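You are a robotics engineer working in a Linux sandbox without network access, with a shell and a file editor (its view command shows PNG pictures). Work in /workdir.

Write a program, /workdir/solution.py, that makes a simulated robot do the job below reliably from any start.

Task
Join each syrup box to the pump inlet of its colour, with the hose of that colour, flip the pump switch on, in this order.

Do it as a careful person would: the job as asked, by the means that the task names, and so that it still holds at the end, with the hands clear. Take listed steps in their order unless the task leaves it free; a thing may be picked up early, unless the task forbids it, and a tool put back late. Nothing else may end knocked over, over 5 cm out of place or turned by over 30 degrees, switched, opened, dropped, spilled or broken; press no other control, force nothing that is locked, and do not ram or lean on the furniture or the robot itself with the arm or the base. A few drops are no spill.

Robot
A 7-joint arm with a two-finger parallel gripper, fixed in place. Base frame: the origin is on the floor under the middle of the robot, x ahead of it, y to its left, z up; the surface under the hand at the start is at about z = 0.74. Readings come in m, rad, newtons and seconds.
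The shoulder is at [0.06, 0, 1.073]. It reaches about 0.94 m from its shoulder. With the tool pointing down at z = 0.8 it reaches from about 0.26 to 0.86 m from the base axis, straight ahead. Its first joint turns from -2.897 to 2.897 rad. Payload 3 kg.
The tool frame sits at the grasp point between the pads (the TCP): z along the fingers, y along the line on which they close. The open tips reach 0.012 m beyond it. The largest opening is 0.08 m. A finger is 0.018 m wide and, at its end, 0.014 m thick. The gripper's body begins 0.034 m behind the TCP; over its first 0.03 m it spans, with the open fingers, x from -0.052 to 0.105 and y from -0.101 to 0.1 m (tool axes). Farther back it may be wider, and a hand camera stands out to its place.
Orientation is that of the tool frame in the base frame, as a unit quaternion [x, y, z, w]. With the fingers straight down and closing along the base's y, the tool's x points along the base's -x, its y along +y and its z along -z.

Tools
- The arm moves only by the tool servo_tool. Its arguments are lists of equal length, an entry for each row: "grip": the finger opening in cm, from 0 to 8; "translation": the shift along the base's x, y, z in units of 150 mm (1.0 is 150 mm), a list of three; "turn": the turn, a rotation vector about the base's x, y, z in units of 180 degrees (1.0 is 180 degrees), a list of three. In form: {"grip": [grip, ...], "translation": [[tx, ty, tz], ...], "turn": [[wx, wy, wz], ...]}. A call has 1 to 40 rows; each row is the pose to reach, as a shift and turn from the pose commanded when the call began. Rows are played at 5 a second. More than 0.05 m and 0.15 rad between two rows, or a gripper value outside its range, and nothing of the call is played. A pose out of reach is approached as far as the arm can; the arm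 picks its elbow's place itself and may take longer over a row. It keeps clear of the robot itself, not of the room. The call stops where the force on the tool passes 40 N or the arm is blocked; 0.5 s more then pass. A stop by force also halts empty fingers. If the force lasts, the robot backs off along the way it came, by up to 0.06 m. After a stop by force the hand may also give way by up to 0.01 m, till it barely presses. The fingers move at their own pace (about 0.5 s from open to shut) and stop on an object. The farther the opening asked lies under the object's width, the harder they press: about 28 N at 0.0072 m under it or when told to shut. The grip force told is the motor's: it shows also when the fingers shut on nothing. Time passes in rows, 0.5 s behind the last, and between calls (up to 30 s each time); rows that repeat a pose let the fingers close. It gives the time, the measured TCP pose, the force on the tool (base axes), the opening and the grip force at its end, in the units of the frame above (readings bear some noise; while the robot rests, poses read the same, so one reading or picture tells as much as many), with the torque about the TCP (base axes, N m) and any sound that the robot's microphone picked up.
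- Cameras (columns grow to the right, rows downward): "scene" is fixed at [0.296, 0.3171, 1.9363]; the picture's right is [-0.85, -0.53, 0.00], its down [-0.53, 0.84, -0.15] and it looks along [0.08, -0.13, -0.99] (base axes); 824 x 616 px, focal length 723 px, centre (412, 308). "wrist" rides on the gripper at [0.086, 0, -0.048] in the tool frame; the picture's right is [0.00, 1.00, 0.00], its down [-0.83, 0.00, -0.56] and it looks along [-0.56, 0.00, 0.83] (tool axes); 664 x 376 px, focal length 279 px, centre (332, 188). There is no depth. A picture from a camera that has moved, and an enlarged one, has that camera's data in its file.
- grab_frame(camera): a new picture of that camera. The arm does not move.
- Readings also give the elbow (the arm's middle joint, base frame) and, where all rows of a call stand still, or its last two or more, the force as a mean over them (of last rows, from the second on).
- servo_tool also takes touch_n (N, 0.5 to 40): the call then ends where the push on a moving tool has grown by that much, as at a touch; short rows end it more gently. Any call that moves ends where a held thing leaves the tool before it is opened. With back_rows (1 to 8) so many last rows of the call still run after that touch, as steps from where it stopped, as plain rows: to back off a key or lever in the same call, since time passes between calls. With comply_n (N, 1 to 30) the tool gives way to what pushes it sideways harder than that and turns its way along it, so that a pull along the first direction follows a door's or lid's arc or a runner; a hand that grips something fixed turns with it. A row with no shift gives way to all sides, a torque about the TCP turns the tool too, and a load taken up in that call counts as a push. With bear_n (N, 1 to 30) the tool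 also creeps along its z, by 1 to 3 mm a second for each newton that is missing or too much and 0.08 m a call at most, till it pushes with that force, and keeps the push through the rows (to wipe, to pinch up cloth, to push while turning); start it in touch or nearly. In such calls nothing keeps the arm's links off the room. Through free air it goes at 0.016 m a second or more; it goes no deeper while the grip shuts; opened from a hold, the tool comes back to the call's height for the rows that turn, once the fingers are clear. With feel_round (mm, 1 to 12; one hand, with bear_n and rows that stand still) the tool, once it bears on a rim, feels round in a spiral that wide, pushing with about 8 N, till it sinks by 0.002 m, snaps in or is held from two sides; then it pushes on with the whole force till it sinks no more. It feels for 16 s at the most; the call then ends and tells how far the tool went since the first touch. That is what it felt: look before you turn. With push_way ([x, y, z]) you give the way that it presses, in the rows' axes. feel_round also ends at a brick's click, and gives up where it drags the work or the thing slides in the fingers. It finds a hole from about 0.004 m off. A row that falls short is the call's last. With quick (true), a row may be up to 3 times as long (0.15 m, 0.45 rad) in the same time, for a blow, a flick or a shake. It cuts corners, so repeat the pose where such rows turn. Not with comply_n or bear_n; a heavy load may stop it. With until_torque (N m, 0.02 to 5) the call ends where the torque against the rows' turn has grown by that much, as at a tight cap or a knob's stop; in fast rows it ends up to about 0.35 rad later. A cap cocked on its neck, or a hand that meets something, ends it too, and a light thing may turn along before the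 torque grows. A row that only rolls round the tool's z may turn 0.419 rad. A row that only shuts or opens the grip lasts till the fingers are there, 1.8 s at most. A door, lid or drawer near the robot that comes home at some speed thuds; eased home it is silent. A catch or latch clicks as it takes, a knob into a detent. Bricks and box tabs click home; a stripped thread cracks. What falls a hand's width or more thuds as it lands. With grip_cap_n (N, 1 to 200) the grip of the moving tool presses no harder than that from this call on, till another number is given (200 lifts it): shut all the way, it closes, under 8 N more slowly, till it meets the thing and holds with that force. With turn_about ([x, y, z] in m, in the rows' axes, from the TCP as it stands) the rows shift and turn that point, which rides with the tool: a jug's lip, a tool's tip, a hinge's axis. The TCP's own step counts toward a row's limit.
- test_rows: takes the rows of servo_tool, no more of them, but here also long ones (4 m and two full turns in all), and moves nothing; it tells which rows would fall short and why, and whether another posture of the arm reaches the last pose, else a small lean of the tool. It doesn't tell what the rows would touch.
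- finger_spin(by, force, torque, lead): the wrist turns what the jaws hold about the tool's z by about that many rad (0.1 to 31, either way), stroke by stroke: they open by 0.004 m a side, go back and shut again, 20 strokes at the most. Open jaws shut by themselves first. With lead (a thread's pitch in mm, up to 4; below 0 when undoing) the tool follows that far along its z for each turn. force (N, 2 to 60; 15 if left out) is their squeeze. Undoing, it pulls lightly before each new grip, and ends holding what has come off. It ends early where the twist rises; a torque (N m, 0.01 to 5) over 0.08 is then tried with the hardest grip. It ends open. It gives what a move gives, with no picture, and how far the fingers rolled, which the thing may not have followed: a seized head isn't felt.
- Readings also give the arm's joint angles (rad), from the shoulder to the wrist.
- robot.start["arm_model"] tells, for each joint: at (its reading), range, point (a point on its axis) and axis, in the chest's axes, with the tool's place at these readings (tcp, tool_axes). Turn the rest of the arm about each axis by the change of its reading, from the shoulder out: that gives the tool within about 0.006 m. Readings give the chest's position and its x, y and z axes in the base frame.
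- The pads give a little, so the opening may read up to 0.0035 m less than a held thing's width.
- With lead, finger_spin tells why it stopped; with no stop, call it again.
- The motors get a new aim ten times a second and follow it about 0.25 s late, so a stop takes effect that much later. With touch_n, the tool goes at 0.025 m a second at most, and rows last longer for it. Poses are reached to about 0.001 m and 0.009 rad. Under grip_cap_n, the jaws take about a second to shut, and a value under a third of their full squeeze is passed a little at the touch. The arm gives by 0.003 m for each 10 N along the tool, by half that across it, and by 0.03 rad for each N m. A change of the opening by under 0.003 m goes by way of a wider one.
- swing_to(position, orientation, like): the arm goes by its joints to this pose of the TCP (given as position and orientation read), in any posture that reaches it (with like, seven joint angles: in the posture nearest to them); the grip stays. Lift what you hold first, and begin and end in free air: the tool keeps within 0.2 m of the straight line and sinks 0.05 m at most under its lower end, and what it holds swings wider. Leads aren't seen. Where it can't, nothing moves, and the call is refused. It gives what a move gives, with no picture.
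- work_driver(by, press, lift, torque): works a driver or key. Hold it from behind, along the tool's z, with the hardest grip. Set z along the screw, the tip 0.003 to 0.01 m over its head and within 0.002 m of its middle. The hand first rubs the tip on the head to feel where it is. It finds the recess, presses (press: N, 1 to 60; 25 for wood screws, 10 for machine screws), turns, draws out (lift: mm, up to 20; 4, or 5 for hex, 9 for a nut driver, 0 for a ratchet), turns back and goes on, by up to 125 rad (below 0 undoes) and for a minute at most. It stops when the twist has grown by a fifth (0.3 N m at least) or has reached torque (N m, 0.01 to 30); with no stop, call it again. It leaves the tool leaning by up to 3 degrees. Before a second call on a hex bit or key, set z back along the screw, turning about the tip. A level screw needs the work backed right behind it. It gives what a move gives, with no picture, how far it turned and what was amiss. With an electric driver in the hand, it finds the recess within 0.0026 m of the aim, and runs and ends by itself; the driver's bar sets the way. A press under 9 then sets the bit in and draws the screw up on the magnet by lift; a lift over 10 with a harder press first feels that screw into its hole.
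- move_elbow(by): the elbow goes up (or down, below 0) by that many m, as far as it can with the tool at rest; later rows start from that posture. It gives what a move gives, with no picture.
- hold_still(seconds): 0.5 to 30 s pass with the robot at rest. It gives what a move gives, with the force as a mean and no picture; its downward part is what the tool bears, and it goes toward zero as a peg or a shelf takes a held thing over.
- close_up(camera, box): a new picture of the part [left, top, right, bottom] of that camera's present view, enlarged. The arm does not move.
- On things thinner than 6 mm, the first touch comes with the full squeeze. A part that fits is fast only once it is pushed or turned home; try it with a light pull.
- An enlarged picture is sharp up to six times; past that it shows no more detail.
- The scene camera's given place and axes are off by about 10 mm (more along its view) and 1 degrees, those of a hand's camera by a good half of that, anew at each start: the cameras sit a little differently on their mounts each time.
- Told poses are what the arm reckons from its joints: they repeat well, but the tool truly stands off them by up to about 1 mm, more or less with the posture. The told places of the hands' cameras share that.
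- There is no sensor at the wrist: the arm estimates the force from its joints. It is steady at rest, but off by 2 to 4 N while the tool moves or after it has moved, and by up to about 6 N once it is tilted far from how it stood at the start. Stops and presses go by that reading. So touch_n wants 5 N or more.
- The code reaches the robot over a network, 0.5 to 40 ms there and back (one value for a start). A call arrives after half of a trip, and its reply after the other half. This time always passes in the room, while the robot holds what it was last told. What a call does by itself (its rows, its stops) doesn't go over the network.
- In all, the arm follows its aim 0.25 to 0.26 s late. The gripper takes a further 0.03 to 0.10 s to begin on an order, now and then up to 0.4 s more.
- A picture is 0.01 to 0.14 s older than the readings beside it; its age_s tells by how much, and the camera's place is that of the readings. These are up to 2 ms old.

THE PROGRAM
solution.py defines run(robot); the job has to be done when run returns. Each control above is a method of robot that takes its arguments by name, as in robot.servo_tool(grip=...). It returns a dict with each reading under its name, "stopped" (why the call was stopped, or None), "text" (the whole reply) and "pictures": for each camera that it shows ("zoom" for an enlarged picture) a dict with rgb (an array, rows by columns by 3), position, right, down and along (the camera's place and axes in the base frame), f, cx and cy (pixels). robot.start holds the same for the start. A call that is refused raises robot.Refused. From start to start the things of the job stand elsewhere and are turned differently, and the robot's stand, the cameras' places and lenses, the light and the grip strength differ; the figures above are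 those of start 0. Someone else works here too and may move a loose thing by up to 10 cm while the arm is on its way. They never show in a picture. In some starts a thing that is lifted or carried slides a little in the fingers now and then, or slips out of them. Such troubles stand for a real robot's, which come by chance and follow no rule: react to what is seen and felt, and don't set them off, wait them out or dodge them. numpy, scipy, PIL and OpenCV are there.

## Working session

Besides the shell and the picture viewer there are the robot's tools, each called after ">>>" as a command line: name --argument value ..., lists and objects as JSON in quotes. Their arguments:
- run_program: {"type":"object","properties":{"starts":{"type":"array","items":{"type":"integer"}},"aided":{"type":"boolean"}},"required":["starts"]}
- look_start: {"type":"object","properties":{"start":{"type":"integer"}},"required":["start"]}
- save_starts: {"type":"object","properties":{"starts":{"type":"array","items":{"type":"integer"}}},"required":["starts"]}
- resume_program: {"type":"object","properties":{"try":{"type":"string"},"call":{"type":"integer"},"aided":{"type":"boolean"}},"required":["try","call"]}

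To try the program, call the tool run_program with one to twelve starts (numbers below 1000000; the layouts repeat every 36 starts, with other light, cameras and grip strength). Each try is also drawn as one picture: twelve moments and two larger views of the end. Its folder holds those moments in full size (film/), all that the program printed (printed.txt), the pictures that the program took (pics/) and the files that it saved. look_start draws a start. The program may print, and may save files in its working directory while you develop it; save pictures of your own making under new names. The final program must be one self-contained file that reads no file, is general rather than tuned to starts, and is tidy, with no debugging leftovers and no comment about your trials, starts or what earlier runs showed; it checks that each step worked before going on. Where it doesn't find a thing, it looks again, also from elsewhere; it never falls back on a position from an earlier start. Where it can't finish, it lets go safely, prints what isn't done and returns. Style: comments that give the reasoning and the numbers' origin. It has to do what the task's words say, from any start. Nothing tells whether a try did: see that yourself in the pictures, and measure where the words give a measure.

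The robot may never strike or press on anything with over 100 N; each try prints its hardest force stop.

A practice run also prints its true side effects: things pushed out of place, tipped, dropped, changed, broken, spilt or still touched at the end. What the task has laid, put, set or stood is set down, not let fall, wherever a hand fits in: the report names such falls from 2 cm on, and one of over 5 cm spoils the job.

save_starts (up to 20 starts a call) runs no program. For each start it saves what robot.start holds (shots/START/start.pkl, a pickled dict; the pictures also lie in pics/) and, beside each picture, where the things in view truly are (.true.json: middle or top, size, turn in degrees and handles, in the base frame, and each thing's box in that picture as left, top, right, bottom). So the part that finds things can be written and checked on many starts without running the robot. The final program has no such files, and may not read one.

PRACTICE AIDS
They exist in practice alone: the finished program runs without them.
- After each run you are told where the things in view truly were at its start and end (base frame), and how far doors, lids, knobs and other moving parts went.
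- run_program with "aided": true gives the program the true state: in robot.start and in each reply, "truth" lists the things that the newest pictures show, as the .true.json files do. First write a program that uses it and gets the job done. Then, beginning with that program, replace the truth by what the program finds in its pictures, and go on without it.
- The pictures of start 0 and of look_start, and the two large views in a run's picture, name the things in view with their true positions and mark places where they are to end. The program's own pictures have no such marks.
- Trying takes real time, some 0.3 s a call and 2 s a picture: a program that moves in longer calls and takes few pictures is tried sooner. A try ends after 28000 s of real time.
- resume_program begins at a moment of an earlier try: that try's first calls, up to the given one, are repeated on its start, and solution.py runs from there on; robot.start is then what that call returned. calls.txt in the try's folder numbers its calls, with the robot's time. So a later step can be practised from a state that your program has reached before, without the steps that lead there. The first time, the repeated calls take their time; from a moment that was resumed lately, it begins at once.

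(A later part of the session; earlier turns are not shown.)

```bash
cd /workdir; cat src/a_base.py src/c_arm.py
```

```text
"""Joins each syrup box to the pump inlet of its colour with the hose of that colour, then switches the pump on.

The pump and the six boxes stand in a row with their ports toward the robot, and the hoses lie before them.
1. Find the row, calibrate the hand camera on the white rings round the inlets, and measure the boxes' spouts.
2. Over and over: map the hoses from two views, then plug in a plug that lies free, or move a hose so that one
   does. Each step starts from new pictures, so a hose that was moved or has slipped is simply found again.
   A plug counts as joined when its latch is heard to snap, and for as long as later pictures show it in its port.
3. With all twelve plugs joined, slide the switch to ON and look that it stays there.

Units are m, rad and N. The row's frame has its origin on the floor under the middle of the pump's front, with
u into the boxes, v along the row to the left and z up. A pose is [x, y, z, yaw, tilt, roll] in the base frame:
the fingers lean from straight down by the tilt toward the yaw, with the camera trailing behind them.
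"""
from collections import Counter

import cv2
import numpy as np
from scipy.optimize import least_squares
from scipy.sparse.csgraph import dijkstra
from scipy.spatial import cKDTree
from scipy.spatial.transform import Rotation

# ---------------------------------------------------------------------------------------------- The equipment
# Sizes are measured on the equipment. Where anything stands, and which colour is where, comes from the pictures.

TABLE = 0.74
BOX_TOP, BOX_DEPTH, BOX_HALF, LABEL_DEPTH = 0.89, 0.20, 0.043, 0.05
PUMP_TOP, PUMP_DEPTH, PUMP_HALF, KNOB_TOP = 0.84, 0.20, 0.125, 0.856
ROW_HALF = 0.395                                       # half the pump and three boxes of 0.09 m
PORT_Z = 0.785
INLET_SLOTS = (-0.10, -0.06, -0.02, 0.02, 0.06, 0.10)  # the inlets' places along the pump
INLET_RING, BOX_RING = 0.01475, 0.01665                # radii of the white lines round the ports
PLUG_RADIUS, BODY_RADIUS = 0.008, 0.0077               # a plug's eight-sided body: over its corners, and on average
PLUG_HALF, TIP_LENGTH, FERRULE_RADIUS = 0.015, 0.012, 0.005

# Hues in degrees, against the table as white. Brown is a dull orange, so chroma alone tells those two apart.
HUES = {"red": (-20, 7), "brown": (7, 37), "orange": (7, 37), "yellow": (37, 70),
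        "green": (85, 160), "blue": (195, 250)}
ORANGE_CHROMA = 0.37
CARDBOARD = ((24, 42), (0.25, 0.66), (0.60, 1.5))      # ranges of hue, saturation and value
UNSEEN, BARE = 0, 1
LABELS = {colour: k for k, colour in enumerate(HUES, 2)}


class Trouble(Exception):
    """A step did not work; whatever the hand holds must be put down before the next."""


# --------------------------------------------------------------------------------------------------- Geometry

UP = np.array([0.0, 0.0, 1.0])


def heading(angle):
    return np.array([np.cos(angle), np.sin(angle), 0.0])


def bearing(vectors):
    return np.arctan2(vectors[..., 1], vectors[..., 0])


def turn(axis, angle):
    return Rotation.from_rotvec(np.asarray(axis, float) * angle).as_matrix()


def spun(points, yaws):
    """The points turned about the upright axis, once for each of the yaws."""
    cos, sin = np.cos(yaws)[..., None], np.sin(yaws)[..., None]
    x, y, z = np.atleast_2d(points).T
    return np.stack([cos * x - sin * y, sin * x + cos * y, z + 0 * cos], -1)


def wrap(angle):
    return (angle + np.pi) % (2 * np.pi) - np.pi


def grid(*axes):
    """All combinations of the values, one in each row."""
    return np.stack(np.meshgrid(*axes, indexing="ij"), -1).reshape(-1, len(axes))


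class Frame:
    """An upright frame with its origin on the floor."""

    def __init__(self, origin, yaw):
        self.origin, self.yaw = np.array([origin[0], origin[1], 0.0]), yaw
        self.axes = turn(UP, yaw)

    def world(self, local):
        return np.asarray(local, float) @ self.axes.T + self.origin

    def local(self, world):
        return (np.asarray(world, float) - self.origin) @ self.axes


# --------------------------------------------------------------------------------------------------- Pictures

def disc(diameter):
    return cv2.getStructuringElement(cv2.MORPH_ELLIPSE, (diameter, diameter))


def label_of(hue, chroma):
    labels = np.full(np.shape(hue), BARE)
    for colour, (low, high) in HUES.items():
        labels[(hue >= low) & (hue < high)] = LABELS[colour]
    return np.where((labels == LABELS["orange"]) & (chroma < ORANGE_CHROMA), LABELS["brown"], labels)


class View:
    """A picture freed of its colour cast, with its camera. The mount is the camera's shift and turn from its
    told place, in its own axes."""

    def __init__(self, picture, white=None, mount=None):
        self.rgb = picture["rgb"]
        self.told_origin = np.array(picture["position"], float)
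        self.told_axes = np.array([picture[k] for k in ("right", "down", "along")], float).T
        self.f, self.centre = picture["f"], np.array([picture["cx"], picture["cy"]], float)
        self.size = np.array(self.rgb.shape[1::-1])
        self.remount(np.zeros(6) if mount is None else mount)
        self.balance(self.guess_white() if white is None else white)

    def remount(self, mount):
        self.origin = self.told_origin + self.told_axes @ mount[:3]
        self.axes = self.told_axes @ Rotation.from_rotvec(mount[3:]).as_matrix()

    def guess_white(self):
        """Until the table's place is known, the palest quarter of the picture stands in for it."""
        pixels = self.rgb[::4, ::4].reshape(-1, 3).astype(float)
        pale = pixels[pixels.min(1) >= np.percentile(pixels.min(1), 75)]
        return np.median(pale, 0)

    def balance(self, white):
        self.white = white
        self.image = cv2.GaussianBlur(self.rgb.astype(np.float32), (0, 0), 0.6) / np.float32(white)
        self.hsv = cv2.cvtColor(self.image, cv2.COLOR_RGB2HSV)
        # Hues run from -60 to 300 degrees, so that red is in one piece.
        self.hsv[..., 0] = (self.hsv[..., 0] + 60) % 360 - 60

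    def labels(self, blur=5):
        """The colour of each pixel. A blurred edge is cut where the saturation has fallen to half."""
        hue, saturation, value = np.moveaxis(self.hsv, -1, 0)
        chroma = saturation * value
        strongest = cv2.dilate(saturation, disc(blur))
        # Shadows on the table stay under this saturation, and the grain of dark things under this chroma.
        painted = (saturation > 0.5 * strongest) & (strongest > 0.27) & (chroma > 0.07)
        # Gloss pales a stripe in the middle of a plug.
        painted |= (cv2.morphologyEx(np.uint8(painted), cv2.MORPH_CLOSE, disc(9)) > 0) & (saturation > 0.17)
        chroma = cv2.dilate(chroma, disc(blur))
        # The same gloss turns brown toward red, but leaves it duller than red is.
        return np.where(painted, label_of(hue + 6 * (chroma < 0.28), chroma), BARE).astype(np.uint8)

    def project(self, points):
        local = (np.asarray(points, float) - self.origin) @ self.axes
        return self.centre + self.f * local[..., :2] / np.maximum(local[..., 2:], 1e-6)

    def on_plane(self, pixels, point, normal):
        rays = (np.asarray(pixels, float) - self.centre) / self.f @ self.axes[:, :2].T + self.axes[:, 2]
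        return self.origin + rays * (((point - self.origin) @ normal) / (rays @ normal))[..., None]

    def pick(self, image, points):
        """The image's values at a list of points of any length; 0 outside the picture."""
        pixels = self.project(points)
        columns, rows = np.clip(pixels, 0, self.size - 1).astype(int).T
        return image[rows, columns] * ((pixels >= 0) & (pixels < self.size)).all(1)

    def sample(self, image, points, blend=cv2.INTER_LINEAR):
        """The image's values at an array of points, blended between pixels."""
        # Pixel k covers k to k + 1, so its middle is at k + 0.5.
        pixels = np.clip(self.project(points) - 0.5, -1e4, 1e4).astype(np.float32)
        shape = pixels.shape[:-1]
        pixels = pixels.reshape(-1, shape[-1], 2)
        values = cv2.remap(image, pixels[..., 0], pixels[..., 1], blend)
        return values.reshape(shape + image.shape[2:])


# ---------------------------------------------------------------------------------------------------- The arm

SHOULDER = np.array([0.06, 0.0, 1.073])
MAST = np.array([-0.167, 0.162])            # the post on the robot's own stand, which the elbow can reach
POINTING_DOWN = np.diag([-1.0, 1.0, -1.0])
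CRUISE = BOX_TOP + 0.05                     # at this height of the TCP the whole hand passes over the boxes
# Points on the outside of the hand, in the tool's axes.
HAND = np.concatenate([
    grid([-0.02, 0.02], np.linspace(-0.1, 0.1, 21), [-0.037]),       # the body's face
    grid([-0.03, 0.03], np.linspace(-0.1, 0.1, 11), [-0.07, -0.1]),  # the body farther back
    grid([-0.052], [-0.02, 0, 0.02], [-0.045, -0.085]),              # the block opposite the camera
    grid([0.07, 0.105], [-0.015, 0.015], [-0.053, -0.085]),          # the camera
    grid([-0.009, 0.009], [-0.028, 0.028], [0.012]),                 # the finger tips at the working opening
    spun([0.05, 0, -0.11], np.arange(8) * np.pi / 4)[:, 0],          # the wrist
])


def attitude(pose):
    """The tool's axes at a pose, or at each of an array of poses."""
    turns = Rotation.from_euler("ZXY", (pose[..., [3, 5, 4]] * [1, 1, -1]).reshape(-1, 3)).as_matrix()
    return turns.reshape(*pose.shape[:-1], 3, 3) @ POINTING_DOWN


def pose_at(position, yaw, tilt, roll=0.0):
    return np.array([*position, yaw, tilt, roll], float)


def pose_of(position, axes):
    yaw, roll, pitch = Rotation.from_matrix(axes @ POINTING_DOWN).as_euler("ZXY")
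    return pose_at(position, yaw, -pitch, roll)


def shifted(pose, shift):
    return pose + np.r_[shift, 0, 0, 0]


def hand_at(positions, axes):
    return HAND @ np.swapaxes(axes, -1, -2) + positions[..., None, :]


def azimuth_of(poses):
    return bearing(poses[..., :3] - SHOULDER)


def facing(poses):
    """The yaw against the arm's own direction, unwound to the span of the last joint: 45 +- 164 degrees."""
    return wrap(poses[..., 3] - azimuth_of(poses) - np.pi / 4) + np.pi / 4


def cramp(poses):
    """By how much the wrist, 0.207 m behind the TCP, is too near to the shoulder's upright axis. Within 0.33 m
    of it the elbow is folded almost to its end, unless it is swung to one side."""
    wrists = poses[..., :3] - 0.207 * attitude(poses)[..., 2]
    return np.maximum(0.33 - np.linalg.norm((wrists - SHOULDER)[..., :2], axis=-1), 0)


def raised(pose, height):
    """The pose at this height, and so far from the base that it is not cramped."""
    return shifted(pose, (height - pose[2]) * UP + cramp(pose) * heading(azimuth_of(pose)))


def steps_along(way, metres, radians):
    """Poses along straight lines through a list of poses, from its first on, in steps of at most this size."""
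    steps = []
    for start, goal in zip(way, way[1:]):
        change = goal - start
        change[3] = wrap(change[3])
        count = max(np.linalg.norm(change[:3]) / metres, abs(change[3:]).sum() / radians, 1)
        steps += [start + change * share for share in np.linspace(0, 1, int(np.ceil(count)) + 1)[1:]]
    return steps


class Joints:
    """The arm's kinematics, from its own model. The spare joint is used to choose postures from which a whole
    step can be done without meeting the end of a joint."""

    def __init__(self, start):
        model = start["arm_model"]
        chest, axes = np.array(start["chest position"]), np.array(start["chest axes"]).T
        self.zero = np.array(model["at"])
        self.low, self.high = np.array(model["range"]).T
        self.low[3] += 0.3  # a straight elbow could not move the tool along the arm
        self.axes = np.array(model["axis"]) @ axes.T
        self.axes /= np.linalg.norm(self.axes, axis=1, keepdims=True)
        self.points = np.array(model["point"]) @ axes.T + chest
        self.tcp = axes @ model["tcp"] + chest
        self.tool = axes @ np.array(model["tool_axes"]).T

    def forward(self, angles):
        """The TCP, the tool's axes, and each joint's axis and a point on it."""
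        turns = Rotation.from_rotvec(self.axes * (angles - self.zero)[:, None]).as_matrix()
        rotation, shift = np.eye(3), np.zeros(3)
        axes, points = [], []
        for step, axis, point in zip(turns, self.axes, self.points):
            axes.append(rotation @ axis)
            points.append(rotation @ point + shift)
            shift = shift + rotation @ (point - step @ point)
            rotation = rotation @ step
        return rotation @ self.tcp + shift, rotation @ self.tool, np.array(axes), np.array(points)

    def pose(self, angles):
        return pose_of(*self.forward(angles)[:2])

    def margins(self, angles, axes, points):
        """How far the joints are from their ends, the elbow from the mast and the forearm's bracket from the
        shoulder's drum (0.1 m counts as 1 rad), and how fast each joint changes that."""
        margins, rates = [angles - self.low, self.high - angles], [np.eye(7), -np.eye(7)]
        bracket = points[4] + 0.12 * axes[5]
        drum = points[1] + np.clip((bracket - points[1]) @ axes[1], -0.1, 0.1) * axes[1]
        for point, other, movers in ((points[3], np.r_[MAST, points[3, 2]], [1, 1, 1, 0, 0, 0, 0]),
                                     (bracket, drum, [0, 1, 1, 1, 1, 0, 0])):
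            # The middles of these parts are 0.1 m apart when they touch.
            distance = np.linalg.norm(point - other)
            margins.append([10 * (distance - 0.1)])
            rates.append(10 * np.cross(axes, point - points) @ (point - other) / distance * movers)
        return np.concatenate(margins), np.vstack(rates)

    def solve(self, pose, like, liking, turn_weight=1e5):
        """Joint angles for a pose and their least margin, which is -1 if the pose is not reached. Damped least
        squares weighs the pose first, then margins of 0.28 rad, then the likeness to the given angles."""
        goal, angles = attitude(pose), like.copy()
        scale = np.array([1e6] * 3 + [turn_weight] * 3)
        for _ in range(50):
            tcp, tool, axes, points = self.forward(angles)
            jacobian = np.c_[np.cross(axes, tcp - points), axes].T
            error = np.r_[pose[:3] - tcp, Rotation.from_matrix(goal @ tool.T).as_rotvec()]
            margins, rates = self.margins(angles, axes, points)
            lacking, rates = 0.28 - margins[margins < 0.28], rates[margins < 0.28]
            step = np.linalg.solve(jacobian.T * scale @ jacobian + 30 * rates.T @ rates + np.diag(liking + 0.5),
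                                   jacobian.T * scale @ error + 30 * rates.T @ lacking - liking * (angles - like))
            angles = angles + step * min(1, 0.4 / abs(step).max())
            if abs(step).max() < 2e-3:
                break
        # Reached means within 2 mm and, at the full weight of the turn, 0.02 rad.
        if np.linalg.norm(error[:3]) > 0.002 or turn_weight * error[3:] @ error[3:] > 40:
            return angles, -1.0
        return angles, margins.min()

    def follow(self, poses, angles):
        """The joint angles after going through these poses, and the least margin on the way."""
        margin = np.inf
        for pose in poses:
            if margin > 0:
                angles, left = self.solve(pose, angles, np.ones(7))
                margin = min(margin, left)
        return angles, margin

    def posture(self, poses, present):
        """Joint angles for the first pose from which the others follow, and their margin. The elbow is tried
        upright and swung to either side; given enough margin, a near and upright posture wins."""
        azimuth, roll = azimuth_of(poses[0]), -facing(poses[0])
        best = (-np.inf, present, -1.0)
        for elbow, wrist in ((0, 0), (0.4, 1.2), (-0.4, -1.2), (-0.5, 2.3), (0.8, -2.0), (1.0, 0), (-1.0, 0)):
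            like = np.array([azimuth - elbow, 0.5, elbow, 2.0, wrist, 0.6, roll - wrist])
            first, margin = self.solve(poses[0], like, np.array([0, 0, 1.0, 0, 0.3, 0, 0]))
            margin = min(margin, self.follow(poses[1:], first)[1])
            score = min(margin, 0.25) - 0.02 * np.linalg.norm(first - present) - 0.03 * first[2] ** 2
            if margin > 0 and score > best[0]:
                best = (score, first, margin)
            if margin > 0.4:
                break
        return best[1:]


class Arm:
    """Moves to poses in the base frame. Short, exact moves go by the servo's rows; long ones by swings of the
    joints, each checked beforehand against the boxes, the pump and the table."""

    def __init__(self, robot):
        self.robot, self.reply = robot, robot.start
        self.joints = Joints(robot.start)
        self.aim = self.pose  # the pose last commanded, from which the servo's rows count
        # How far points are from anything solid. Until the row is known, all under the boxes' tops counts as solid.
        self.gap = lambda points: points[..., 2] - BOX_TOP
        self.grip = min(robot.start["gripper_width"], 0.08)
        self.sounds, self.random = [], np.random.default_rng(0)

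    @property
    def pose(self):
        return pose_of(self.reply["position"], Rotation.from_quat(self.reply["orientation"]).as_matrix())

    @property
    def angles(self):
        return np.array(self.reply["joint angles"])

    @property
    def force(self):
        return np.array(self.reply["wrist_force"])

    @property
    def width(self):
        return self.reply["gripper_width"]

    def rows(self, poses):
        """The poses in the servo's units: cm, 150 mm and 180 degrees."""
        back = attitude(self.aim).T
        return dict(grip=[100 * self.grip] * len(poses),
                    translation=[((p[:3] - self.aim[:3]) / 0.15).tolist() for p in poses],
                    turn=[(Rotation.from_matrix(attitude(p) @ back).as_rotvec() / np.pi).tolist() for p in poses])

    def note(self, reply, goal):
        """Takes in a reply, and tells whether the goal was reached."""
        self.reply = reply
        if reply.get("heard"):
            self.sounds.append(str(reply["heard"]))
        arrived = not reply["stopped"] and not any("out of reach" in key for key in reply)
        self.aim = goal if arrived else self.pose
        DBG.arm(self)
        return arrived

    def play(self, poses, **options):
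        # Twenty rows of 0.14 rad keep a call under half a turn, where its rotation vectors would flip.
        for k in range(0, len(poses), 20):
            part = poses[k:k + 20]
            if not self.note(self.robot.servo_tool(**self.rows(part), **options), part[-1]):
                return False
        return True

    def move(self, *goals, speed=0.12, **options):
        """Straight lines through the goals. Rows come five a second and may turn 0.15 rad."""
        return self.play(steps_along([self.aim, *goals], speed / 5, 0.14), **options)

        self.grip = opening
        self.play([self.aim])

    def reaches(self, *poses):
        return self.joints.posture(poses, self.angles)[1] > 0.06

    def posture(self, poses):
        angles, margin = self.joints.posture(poses, self.angles)
        DBG.log('swing', np.round(angles, 1), 'margin %.2f' % margin)
        if margin <= 0:
            raise Trouble("a pose is out of reach")
        return angles

    def is_clear(self, way):
        """Whether the hand stays 6 mm clear along straight lines, or as clear as at their ends."""
        poses = np.array([way[0], *steps_along(way, 0.005, 0.05)])
        gaps = self.gap(hand_at(poses[:, :3], attitude(poses))).min(1)
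        return gaps.min() >= min(0.006, *gaps[[0, -1]] - 0.002)

    def over(self, pose):
        """The pose at cruising height from which a straight line leads to this one. Where a box keeps a cramped
        hand from moving outward, a more upright hand takes the wrist outward instead."""
        high = raised(pose, CRUISE)
        return high if self.is_clear([pose, high]) else pose_at([*pose[:2], CRUISE], pose[3], 0.4 * pose[4])

    def sweep(self, postures):
        """The places of the TCP in these postures, and how far the arm is from all else: the hand from the
        solids and from the 4 cm in which hoses lie, the 5 cm thick links from the solids, the arm from itself."""
        states = [self.joints.forward(angles) for angles in postures]
        margins = [self.joints.margins(angles, *state[2:])[0][-2:].min() for angles, state in zip(postures, states)]
        tcps, axes, _, points = map(np.array, zip(*states))
        hand = hand_at(tcps, axes)
        return tcps, np.min([np.minimum(self.gap(hand), hand[..., 2] - TABLE - 0.04).min(1),
                             self.gap(points[:, 3:5]).min(1) - 0.05, 0.025 + 0.1 * np.array(margins)], 0)

    def swing_once(self, pose, like):
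        try:
            reply = self.robot.swing_to(position=pose[:3].tolist(), like=like.tolist(),
                                        orientation=Rotation.from_matrix(attitude(pose)).as_quat().tolist())
        except self.robot.Refused:
            DBG.log('refused', np.round(like, 2))
            return False
        if not self.note(reply, pose):
            raise Trouble("a swing was stopped")
        return True

    def try_swing(self, end, stray, goal=None):
        """Turns the joints evenly to end, if the arm stays 2.5 cm clear (or as clear as where it is, or at the
        goal), strays no farther from the straight line, and sinks less than the 5 cm that the robot allows."""
        tcps, gaps = self.sweep(np.linspace(self.angles, end, 13))
        wanted = min(0.025, gaps[0] - 0.002, np.inf if goal is None else gaps[-1] - 0.002)
        return (gaps.min() >= wanted and tcps[:, 2].min() > min(tcps[0, 2], tcps[-1, 2]) - 0.04
                and np.linalg.norm(tcps - np.linspace(tcps[0], tcps[-1], 13), axis=1).max() < stray
                and self.swing_once(self.joints.pose(end) if goal is None else goal, end))

    def roam(self, goal, then=()):
        """Any clear way for the empty hand, to a posture from which the poses in then follow: straight for the
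        joints, else through a more upright posture, else through random ones, with more leeway at each attempt."""
        end, joints = self.posture([goal, *then]), self.joints
        for attempt in range(240):
            middle = (self.angles + end) / 2
            upright = np.array([azimuth_of((self.aim + goal) / 2), -0.2, 0, 1.9, 0, 1.4, middle[6]])
            middle += attempt % 4 / 3 * (upright - middle) + (attempt % 40 > 3) * self.random.normal(0, 0.4, 7)
            middle = np.clip(middle, joints.low + 0.1, joints.high - 0.1)
            way = np.r_[np.linspace(self.angles, middle, 9)[1:], np.linspace(middle, end, 9)[1:]]
            tcps, gaps = self.sweep([self.angles, *way])
            stray = cKDTree(np.linspace(tcps[0], tcps[-1], 20)).query(tcps)[0].max()
            if (gaps.min() < min(0.025, *gaps[[0, -1]] - 0.002) or stray > 0.2 + 0.002 * attempt
                    or tcps[:, 2].min() < tcps[[0, -1], 2].min() - 0.04):
                way = []
            # The robot refuses a swing that strays 0.2 m, so each goes only as far along the way as it will take.
            while len(way):
                if self.try_swing(end, 0.15, goal):
                    return
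                reached = (k for k in range(len(way) - 2, -1, -1) if self.try_swing(way[k], 0.15))
                way = way[next(reached, len(way)) + 1:]
            if attempt % 40 == 39:
                self.rise(0.06)
        self.by_rows(goal, 0.2 * UP)

    def rise(self, height):
        """Straight up, with the hand leaning as the joints like it."""
        DBG.log('rise')
        for share in (1, 0.5, 0.25):
            like, _ = self.joints.solve(shifted(self.aim, share * height * UP), self.angles, np.ones(7), 10)
            if self.try_swing(like, 0.025):
                return

    def swing(self, goal, then=(), aside=0.2 * UP):
        """A way within 2.5 cm of the straight line, as a tethered plug needs it, in the present posture if the
        poses in then allow that. A long way goes in stages, which bow aside where the line is blocked."""
        start, origin = self.angles, self.aim
        end, margin = self.joints.follow(steps_along([origin, goal], 0.1, 0.6), start)
        if margin < 0.03 or self.joints.follow(then, end)[1] < 0.03:
            DBG.log('fresh')
            end = self.posture([goal, *then])
        done = 0.0
        while not self.try_swing(end, 0.025, goal):
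            for turn_weight, stride, detour in grid([10, 0.01], [0.5, 0.3, 0.15, 0.07], [0, 0.2, 0.5, 1]):
                share = done + max(stride * (1 - done), 0.05)
                pose, even = shifted(origin + (goal - origin) * share, detour * aside), start + (end - start) * share
                pose[3] = self.joints.pose(even)[3]
                like, _ = self.joints.solve(pose, even, np.ones(7), turn_weight)
                # A stage must also bring the joints on, or the last one would have to do all of that.
                gain = np.linalg.norm(self.angles - end) - np.linalg.norm(like - end)
                if (share < 1 and gain > 0.5 * (share - done) * np.linalg.norm(end - start)
                        and self.try_swing(like, 0.025)):
                    done = share
                    break
            else:
                self.by_rows(goal, aside)
                return

    def by_rows(self, goal, aside):
        """Leaves the posture to the servo, on a clear way that the robot says it can follow."""
        DBG.log('swing by rows')
        straight = [self.aim, *steps_along([self.aim, goal], 0.01, 0.1)]
        ways = ([self.aim, shifted(straight[len(straight) // 2], detour * aside), goal] for detour in (0, 0.2, 0.5, 1))
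        way = next(filter(self.is_clear, ways), None)
        if (way is None or self.robot.test_rows(**self.rows(steps_along(way, 0.04, 0.2)[-40:])).get("would fall short")
                or not self.move(*way[1:])):
            raise Trouble("the arm found no way")

    def travel(self, pose, then=(), speed=0.15):
        """A straight way through free air. Near the base the servo would fold the elbow to its end."""
        if cramp(pose) > 0.02:
            self.swing(pose, then)
        elif not self.move(pose, speed=speed):
            raise Trouble("the way was blocked")

    def go(self, pose, then=()):
        """Up to cruising height, across, and down to the pose."""
        if self.aim[2] < CRUISE - 0.01 and not self.move(self.over(self.aim), speed=0.2):
            self.rise(max(CRUISE - self.aim[2], 0.02))
        if pose[2] >= CRUISE:
            self.roam(pose, then)
        else:
            self.roam(self.over(pose), [pose, *then])
            self.travel(pose, then)

    def go_near(self, pose):
        """A place to look from need not be exact: it is drawn toward the middle of the reach until it is in it."""
        for _ in range(15):
            if self.reaches(pose):
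                break
            outward = (pose[:3] - SHOULDER) * [1, 1, 0]
            distance = np.linalg.norm(outward)
            pose = shifted(pose, 0.02 * outward / distance * np.sign(0.5 - distance))
        self.go(pose)
```

```bash
cd /workdir; cat src/e_map.py src/f_station.py
```

```text
# -------------------------------------------------------------------------------------------- Plugs and hoses

class Plug:
    """The coloured body of a plug; its x axis points to the tip."""

    def __init__(self, centre, yaw, pitch=0.0):
        self.centre, self.yaw, self.pitch = np.array(centre, float), yaw, pitch
        self.axes = turn(UP, yaw) @ turn((0, -1, 0), pitch)

    def world(self, local):
        return np.asarray(local, float) @ self.axes.T + self.centre

    def borders(self, eye):
        """Where the body's colour ends as seen from over one end (the far rim, the near ferrule and the two
        sides): points, ways along the border and ways out of it, in the plug's axes."""
        x, y, z = (eye - self.centre) @ self.axes
        front, grazing = np.arctan2(z, y), np.arccos(BODY_RADIUS / np.hypot(y, z))
        axis, half, borders = np.array([-np.sign(x), 0, 0]), PLUG_HALF - 0.0005, []
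        for angle in front + np.linspace(-1.1, 1.1, 11):
            spoke = np.array([0, np.cos(angle), np.sin(angle)])
            borders += [(half * axis + BODY_RADIUS * spoke, np.cross(axis, spoke), axis),
                        (-half * axis + FERRULE_RADIUS * spoke, np.cross(axis, spoke), -axis)]
        for angle, x in grid([front - grazing, front + grazing], np.linspace(-0.012, 0.012, 11)):
            spoke = np.array([0, np.cos(angle), np.sin(angle)])
            borders.append((x * axis + BODY_RADIUS * spoke, axis, spoke))
        return np.swapaxes(borders, 0, 1)


def fit_plug(views, colour, plug):
    """Fits the plug's outline to close views, seeking each border within 7 mm at first and 1 mm at last.
    None unless over half of the 44 border points agree to 0.5 mm."""
    scales = [view.f / np.linalg.norm(plug.centre - view.origin) / 1000 for view in views]
    # In the hand's shadow orange passes for brown.
    kin = [LABELS[other] for other in HUES if HUES[other] == HUES[colour]]
    masks = [np.float32(np.isin(view.labels(int(2 * scale) | 1), kin)) for view, scale in zip(views, scales)]
    for span in (7.0, 5.0, 3.0, 1.5, 1.0):
        found = []
        for view, mask, scale in zip(views, masks, scales):
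            points, along, out = plug.borders(view.origin)
            pixels = view.project(plug.world(points))
            along, out = [view.project(plug.world(points + 1e-4 * way)) - pixels for way in (along, out)]
            normals = along[:, ::-1] * [1, -1] / np.linalg.norm(along, axis=1, keepdims=True)
            normals *= np.sign((normals * out).sum(1, keepdims=True))
            steps = np.linspace(-span, span, 57) * scale
            lines = pixels[:, None] + normals[:, None] * steps[:, None]
            inside = cv2.remap(mask, np.float32(lines - 0.5), None, cv2.INTER_LINEAR) > 0.5
            distance = np.where(inside[:, :-1] & ~inside[:, 1:], abs(steps[:-1]), np.inf)
            good = np.isfinite(distance.min(1))
            border = (lines[:, :-1] + lines[:, 1:])[good, distance[good].argmin(1)] / 2
            found.append((view, points[good], border, normals[good] / scale))

        def misfit(values):
            # Where the views leave it open, the plug lies level on the table, to within 4 mm and 0.2 rad.
            trial = Plug(values[:3], *values[3:])
            return np.concatenate([[(values[2] - TABLE - PLUG_RADIUS) / 0.004, values[4] / 0.2]]
                                  + [((view.project(trial.world(points)) - border) * normals).sum(1)
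                                     for view, points, border, normals in found])

        fit = least_squares(misfit, [*plug.centre, plug.yaw, plug.pitch], loss="cauchy", f_scale=span / 3,
                            x_scale=[1e-3] * 3 + [0.05] * 2, max_nfev=20)
        plug = Plug(fit.x[:3], *fit.x[3:])
    agreeing = (abs(fit.fun) < 0.5).sum() / len(views)
    DBG.log('fit', colour, np.round(fit.x[:3], 4), np.round(np.degrees(fit.x[3:]), 1), 'agree', agreeing)
    # A plug can slope only as far as its middle is off the table.
    slope = max(plug.centre[2] - TABLE - BODY_RADIUS, 0) / PLUG_HALF
    return Plug(plug.centre, plug.yaw, np.clip(plug.pitch, -slope, slope)) if agreeing > 22 else None


def find_edge(views, row):
    """The u of the table's front edge: the sharpest change along the row that both views put at the same place.
    Only what lies at the table's height does that."""
    depths, line = np.arange(-0.31, -0.17, 0.001), np.arange(-0.1, 0.1, 0.002)
    strengths = []
    for view in views:
        points = grid(depths, line + row.local(view.origin)[1], [TABLE]).reshape(len(depths), -1, 3)
        profile = np.median(view.sample(view.image, row.world(points)), 1)
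        strengths.append(np.linalg.norm(profile[4:] - profile[:-4], axis=1))
    return depths[2 + np.min(strengths, 0).argmax()]


class Sheet:
    """One picture laid flat on the table in 1 mm cells, each coloured cell at the height at which a second
    picture agrees with it."""
    CORNER, SHAPE = np.array([-0.29, -0.66]), (400, 1320)  # the whole table before the row, in its frame
    HEIGHTS = np.arange(0.004, 0.053, 0.004)               # from a hose on the table to one at the ports' height

    def __init__(self, views, labels, station):
        (view, other), row = views, station.row
        self.row = row
        u, v = (np.arange(count) / 1000 + corner for count, corner in zip(self.SHAPE, self.CORNER))
        flat = row.world(grid(u, v, [TABLE + PLUG_RADIUS])).reshape(*self.SHAPE, 3)
        self.labels = view.sample(labels[0], flat, cv2.INTER_NEAREST)
        self.labels[u < station.edge - 0.02] = UNSEEN
        cells = self.labels > BARE
        own, rays = self.labels[cells], flat[cells] - view.origin
        best, self.points = np.full(len(own), -np.inf), flat
        agreement, points = np.zeros(self.SHAPE, np.float32), flat[cells]
        weight = cv2.blur(np.float32(cells), (11, 11))[cells]
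        for height in self.HEIGHTS:
            level = view.origin + rays * (TABLE + height - view.origin[2]) / rays[:, 2:]
            seen = other.pick(labels[1], level)
            # A place that the other view has hidden counts half. Where heights tie, the table wins.
            agreement[cells] = np.where(seen == own, 1.0, 0.5 * (seen != BARE))
            score = cv2.blur(agreement, (11, 11))[cells] / weight - 5 * abs(height - PLUG_RADIUS)
            points[score > best], best = level[score > best], np.maximum(score, best)
        self.points[cells] = points
        self.labels[cells] = np.where(best > 0.25, own, UNSEEN)

    def plugs(self, colour):
        """A 13 mm disc fits into a plug of 16 by 30 mm, but not into the 8 mm hose."""
        cells = np.uint8(self.labels == LABELS[colour])
        thick = cv2.morphologyEx(cv2.morphologyEx(cells, cv2.MORPH_CLOSE, disc(5)), cv2.MORPH_OPEN, disc(13))
        count, parts = cv2.connectedComponents(thick)
        strand = self.points[(cells > 0) & (cv2.dilate(thick, disc(7)) == 0)][:, :2]
        for part in range(1, count):
            centre = self.points[(parts == part) & (cells > 0)].mean(0)
            spreads, axes = np.linalg.eigh(np.cov(self.row.axes[:2, :2] @ np.argwhere(parts == part).T / 1000))
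            width, length = np.sqrt(12 * spreads)  # the sides of a rectangle with these variances
            if not (0.021 < length < 0.044 and 0.011 < width < 0.022 and centre[2] < TABLE + 0.026):
                continue
            # The hose leaves the rear end, past the bare 10 mm ferrule.
            ahead, astern = [(np.linalg.norm(strand - centre[:2] - way * 0.033 * axes[:, 1], axis=1) < 0.011).sum()
                             for way in (1, -1)]
            if max(ahead, astern) > 15 + 1.5 * min(ahead, astern):
                yield Plug(centre, bearing(axes[:, 1] * np.sign(astern - ahead)))


class TableMap:
    """For each colour, points on its hose and its free plugs, from two views."""

    def __init__(self, views, station):
        self.views = views
        labels = [view.labels() for view in views]
        # The labels and spouts have the hoses' colours, so the boxes and the pump are blanked out.
        for view, image in zip(views, labels):
            for frame, near, far, half, top in station.solids():
                corners = frame.world(grid([near - 0.005, far], [-half - 0.004, half + 0.004], [TABLE, top + 0.004]))
                outline = cv2.convexHull(np.clip(view.project(corners), -9e3, 9e3).astype(np.int32))
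                cv2.fillConvexPoly(image, outline, UNSEEN)
        sheets = [Sheet(views[::way], labels[::way], station) for way in (1, -1)]
        self.hoses, self.plugs = {}, {}
        for colour in HUES:
            points = []
            for sheet in sheets:
                # Colour fringes are under 3 mm wide, and specks smaller than a hose's cross-section.
                cells = cv2.morphologyEx(np.uint8(sheet.labels == LABELS[colour]), cv2.MORPH_OPEN, disc(3))
                _, parts, sizes, _ = cv2.connectedComponentsWithStats(cells)
                kept = (cells > 0) & (sizes[parts, cv2.CC_STAT_AREA] > 50)
                points.append(sheet.points[::2, ::2][kept[::2, ::2]])
            self.hoses[colour], self.plugs[colour] = np.concatenate(points), []
            for plug in (plug for sheet in sheets for plug in sheet.plugs(colour)):
                known = [other.centre for other in self.plugs[colour]]
                known += [station.ports[port].world([-0.025, 0, PORT_Z]) for port in station.seated]
                if all(np.linalg.norm(plug.centre - centre) > 0.02 for centre in known):
                    self.plugs[colour].append(plug)
        self.others = {colour: cKDTree(np.concatenate([self.hoses[other] for other in HUES if other != colour])[:, :2])
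                       for colour in HUES}

    def lengths(self, colour, root):
        """The length of hose from its root on, as a function of places on it."""
        nodes = np.unique(np.round(np.vstack([root, self.hoses[colour]])[:, :2] / 0.005), axis=0) * 0.005
        tree, hops = cKDTree(nodes), np.linalg.norm(nodes[:, None] - nodes, axis=-1)
        # Long hops count for more, so a hidden stretch is bridged only where no way leads round.
        order, before = dijkstra(hops * (1 + hops / 0.012), indices=tree.query(root[:2])[1], return_predecessors=True)
        lengths = np.zeros(len(nodes))
        for k in np.argsort(order)[1:]:
            lengths[k] = lengths[before[k]] + hops[k, before[k]]
        return lambda points: lengths[tree.query(points[..., :2])[1]]

    def room(self, colour, poses, shape):
        """How far a flat shape that rides with each pose stays from the hoses of other colours, up to 4 cm."""
        points = (spun(shape, poses[..., 3]) + poses[..., None, :3])[..., :2]
        return np.minimum(self.others[colour].query(points, distance_upper_bound=0.04)[0].min(-1), 0.04)


# --------------------------------------------------------------------------------------- Measuring the station

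class Station:
    """What is known of the pump and the boxes. A port is (colour, "inlet" or "box"); its frame lies under its
    middle with x into it."""

    def __init__(self, row):
        self.row, self.edge = row, None
        self.ports, self.seated = {}, set()

    def solids(self, plugs=False):
        """Blocks, each as (frame, near end, far end, half width, top)."""
        solids = [(self.row, 0, PUMP_DEPTH, PUMP_HALF, PUMP_TOP)]
        solids += [(face, 0, BOX_DEPTH, BOX_HALF, BOX_TOP) for (_, kind), face in self.ports.items() if kind == "box"]
        if plugs:
            # A joined plug stands out by its body, its ferrule and a stiff bit of hose.
            solids += [(self.ports[port], -0.045, 0, 0.009, PORT_Z + 0.009) for port in self.seated]
        return solids

    def gap(self, points, plugs=True):
        gap = np.inf
        for frame, near, far, half, top in self.solids(plugs):
            u, v, z = np.moveaxis(frame.local(points), -1, 0)
            gap = np.minimum(gap, np.maximum(np.maximum(near - u, u - far), np.maximum(abs(v) - half, z - top)))
        return gap

    def clearance(self, poses, plugs=True):
        return self.gap(hand_at(poses[..., :3], attitude(poses)), plugs).min(-1)

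    def pose(self, u, v, z, yaw, tilt):
        """A pose given in the row's frame, with its angles in degrees."""
        return pose_at(self.row.world([u, v, z]), self.row.yaw + np.radians(yaw), np.radians(tilt))

    def anchor(self, colour):
        """The kind of port in which this hose is already joined, or None."""
        return next((kind for kind in ("inlet", "box") if (colour, kind) in self.seated), None)

    def side_of(self, colour):
        return np.sign(self.row.local(self.ports[colour, "box"].origin)[1])

    def colours(self, side):
        return [colour for colour, kind in self.ports if kind == "box" and self.side_of(colour) == side]


class Eyes:
    """The hand camera, with its white and its true place on the mount once they are measured."""

    def __init__(self, robot, arm):
        self.robot, self.arm = robot, arm
        self.white, self.mount = None, np.zeros(6)
        self.lens = View(robot.start["pictures"]["wrist"])
        start = arm.pose
        self.lens_origin = (self.lens.told_origin - start[:3]) @ attitude(start)
        self.lens_axes = attitude(start).T @ self.lens.told_axes

    def look(self):
        return View(self.robot.grab_frame(camera="wrist")["pictures"]["wrist"], self.white, self.mount)

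    def look_at(self, points, margin):
        """A view of the points and this margin round them, enlarged up to five times; six is the sharp limit."""
        pose, lens = self.arm.pose, self.lens
        lens.told_origin = pose[:3] + attitude(pose) @ self.lens_origin
        lens.told_axes = attitude(pose) @ self.lens_axes
        lens.remount(self.mount)
        pixels = lens.project(np.atleast_2d(points))
        spare = margin * lens.f / np.linalg.norm(np.atleast_2d(points).mean(0) - lens.origin)
        size = lens.size * np.clip(((np.ptp(pixels, axis=0) + 2 * spare) / lens.size).max(), 0.2, 1)
        corner = np.clip((pixels.max(0) + pixels.min(0) - size) / 2, 0, lens.size - size)
        reply = self.robot.close_up(camera="wrist", box=[int(x) for x in (*corner, *(corner + size))])
        return View(reply["pictures"]["zoom"], self.white, self.mount)


def locate_row(robot, eyes):
    """While the arm hides too much of the row for half the full score, it moves and both cameras look again."""
    views = [View(picture) for picture in robot.start["pictures"].values()]
    for azimuth in np.radians([0, 45, -45, 0]):
        score, row = find_row(views)
        if score > 1.2:
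            return row
        eyes.arm.go(pose_at(0.4 * heading(azimuth) + 1.2 * UP, azimuth, 0.0))
        views += [eyes.look(), View(robot.grab_frame(camera="scene")["pictures"]["scene"])]
    raise Trouble("the pump and the boxes were not found")


def calibrate(eyes, station, aside):
    """The camera is told up to 6 mm and 0.6 degrees off, and a plug must meet its port within about 1 mm. So the
    camera's mount and the pump's place are fitted together to the inlets' rings, seen from four unlike poses."""
    sightings = []
    for u, v, *rest in ((-0.07, 0, 0.97, 0, -15), (-0.12, -0.1, 0.95, 40, 5), (-0.12, 0.1, 0.95, -40, 5),
                        (-0.10, 0, 0.86, 0, 15)):
        eyes.arm.go_near(station.pose(u, v + aside, *rest))
        if eyes.white is None:
            view = eyes.look()
            table = station.row.world(grid(np.linspace(-0.19, -0.06, 20), np.linspace(-0.25, 0.25, 50), [TABLE]))
            eyes.white = np.median(view.sample(view.rgb, table), 0)
        view = eyes.look_at(station.row.world([[0, -PUMP_HALF, PORT_Z], [0, PUMP_HALF, PORT_Z]]), 0.035)
        rings = find_rings(view, station.row, INLET_RING, (-0.05, 0.05), (-0.15, 0.15), count=6)
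        sightings += [(view, *ring) for ring in rings if ring[0] and len(ring[2]) > 35]
    centres = {colour: [face.origin for _, seen, face, _ in sightings if seen == colour] for colour in HUES}
    if min(map(len, centres.values())) < 2:
        raise Trouble("not all inlets were found")
    centres = {colour: np.median(found, 0) for colour, found in centres.items()}
    order = sorted(HUES, key=lambda colour: station.row.local(centres[colour])[1])
    slots = dict(zip(order, INLET_SLOTS))

    def inlet(values, colour):
        return Frame(Frame(values[6:8], values[8]).world([0, slots[colour], 0]), values[8])

    def misfit(values):
        errors = [values[:6] / np.repeat([0.01, 0.02], 3)]
        for view, colour, _, pixels in sightings:
            view.remount(values[:6])
            errors.append(ring_misfit(view, pixels, inlet(values, colour), INLET_RING))
        return np.concatenate(errors)

    guess = np.r_[np.zeros(6), np.mean(list(centres.values()), 0)[:2], station.row.yaw]
    result = least_squares(misfit, guess, loss="soft_l1", f_scale=0.3, x_scale=1e-3)
    DBG.log('cal', len(sightings), np.round(result.x[:3] * 1e3, 1), np.round(np.degrees(result.x[3:6]), 2), result.x[6:], np.median(abs(result.fun)), eyes.white)
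    if np.median(abs(result.fun)) > 0.4:
        raise Trouble("the inlets do not fit one pump")
    eyes.mount, station.row = result.x[:6], Frame(result.x[6:8], result.x[8])
    station.ports.update({(colour, "inlet"): inlet(result.x, colour) for colour in HUES})


def measure_boxes(eyes, station, side):
    """Finds the three spouts on one side of the pump, from up to three places. The boxes are loose, so each is
    sought up to 11 cm out of line and askew."""
    row, found = station.row, {}
    for u, v, z in ((-0.12, 0.26, 0.95), (-0.16, 0.33, 0.95), (-0.09, 0.2, 0.94)):
        eyes.arm.go_near(station.pose(u, side * v, z, 0, 10))
        view = eyes.look_at(row.world([[0, side * 0.15, PORT_Z], [0, side * 0.45, PORT_Z]]), 0.03)
        for colour, face, pixels in find_rings(view, row, BOX_RING, (-0.11, 0.03), sorted((side * 0.14, side * 0.48)),
                                               side * np.radians([0, 20]), count=4):
            if colour and colour not in found and len(pixels) > 35:
                fit = least_squares(lambda p: ring_misfit(view, pixels, Frame(p[:2], p[2]), BOX_RING),
                                    [*face.origin[:2], face.yaw], loss="soft_l1", f_scale=0.2, x_scale=1e-3)
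                if np.median(abs(fit.fun)) < 0.3:
                    found[colour] = Frame(fit.x[:2], fit.x[2])
                DBG.log('box', colour, len(pixels), np.round(row.local([*fit.x[:2], 0])[:2], 4), 'yaw %.1f' % np.degrees(fit.x[2] - row.yaw), 'med %.2f' % np.median(abs(fit.fun)))
        station.ports.update({(colour, "box"): face for colour, face in found.items()})
        # A joined plug may hide its ring.
        joined = {colour for colour in station.colours(side) if (colour, "box") in station.seated}
        if len(joined.union(found)) >= 3:
            return
    raise Trouble("not all boxes were found")


def survey(eyes, station, side, aside):
    """Maps one half of the table. From 0.3 m up a view spans 0.7 m of it, and the two views lie apart both along
    and across the row, so that a hose in any direction shows its height."""
    views = []
    places = [station.pose(-0.17, side * (0.14 + aside), 1.03, 0, -13),
              station.pose(-0.08, side * (0.28 + aside), 1.03, 0, -25)]
    for pose in sorted(places, key=lambda pose: np.linalg.norm(pose[:3] - eyes.arm.aim[:3])):
        eyes.arm.go_near(pose)
        views.append(eyes.look())
    if station.edge is None:
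        station.edge = find_edge(views, station.row)
        DBG.log('edge', station.edge)
    table = TableMap(views, station)
    DBG.map(table, station)
    return table
```

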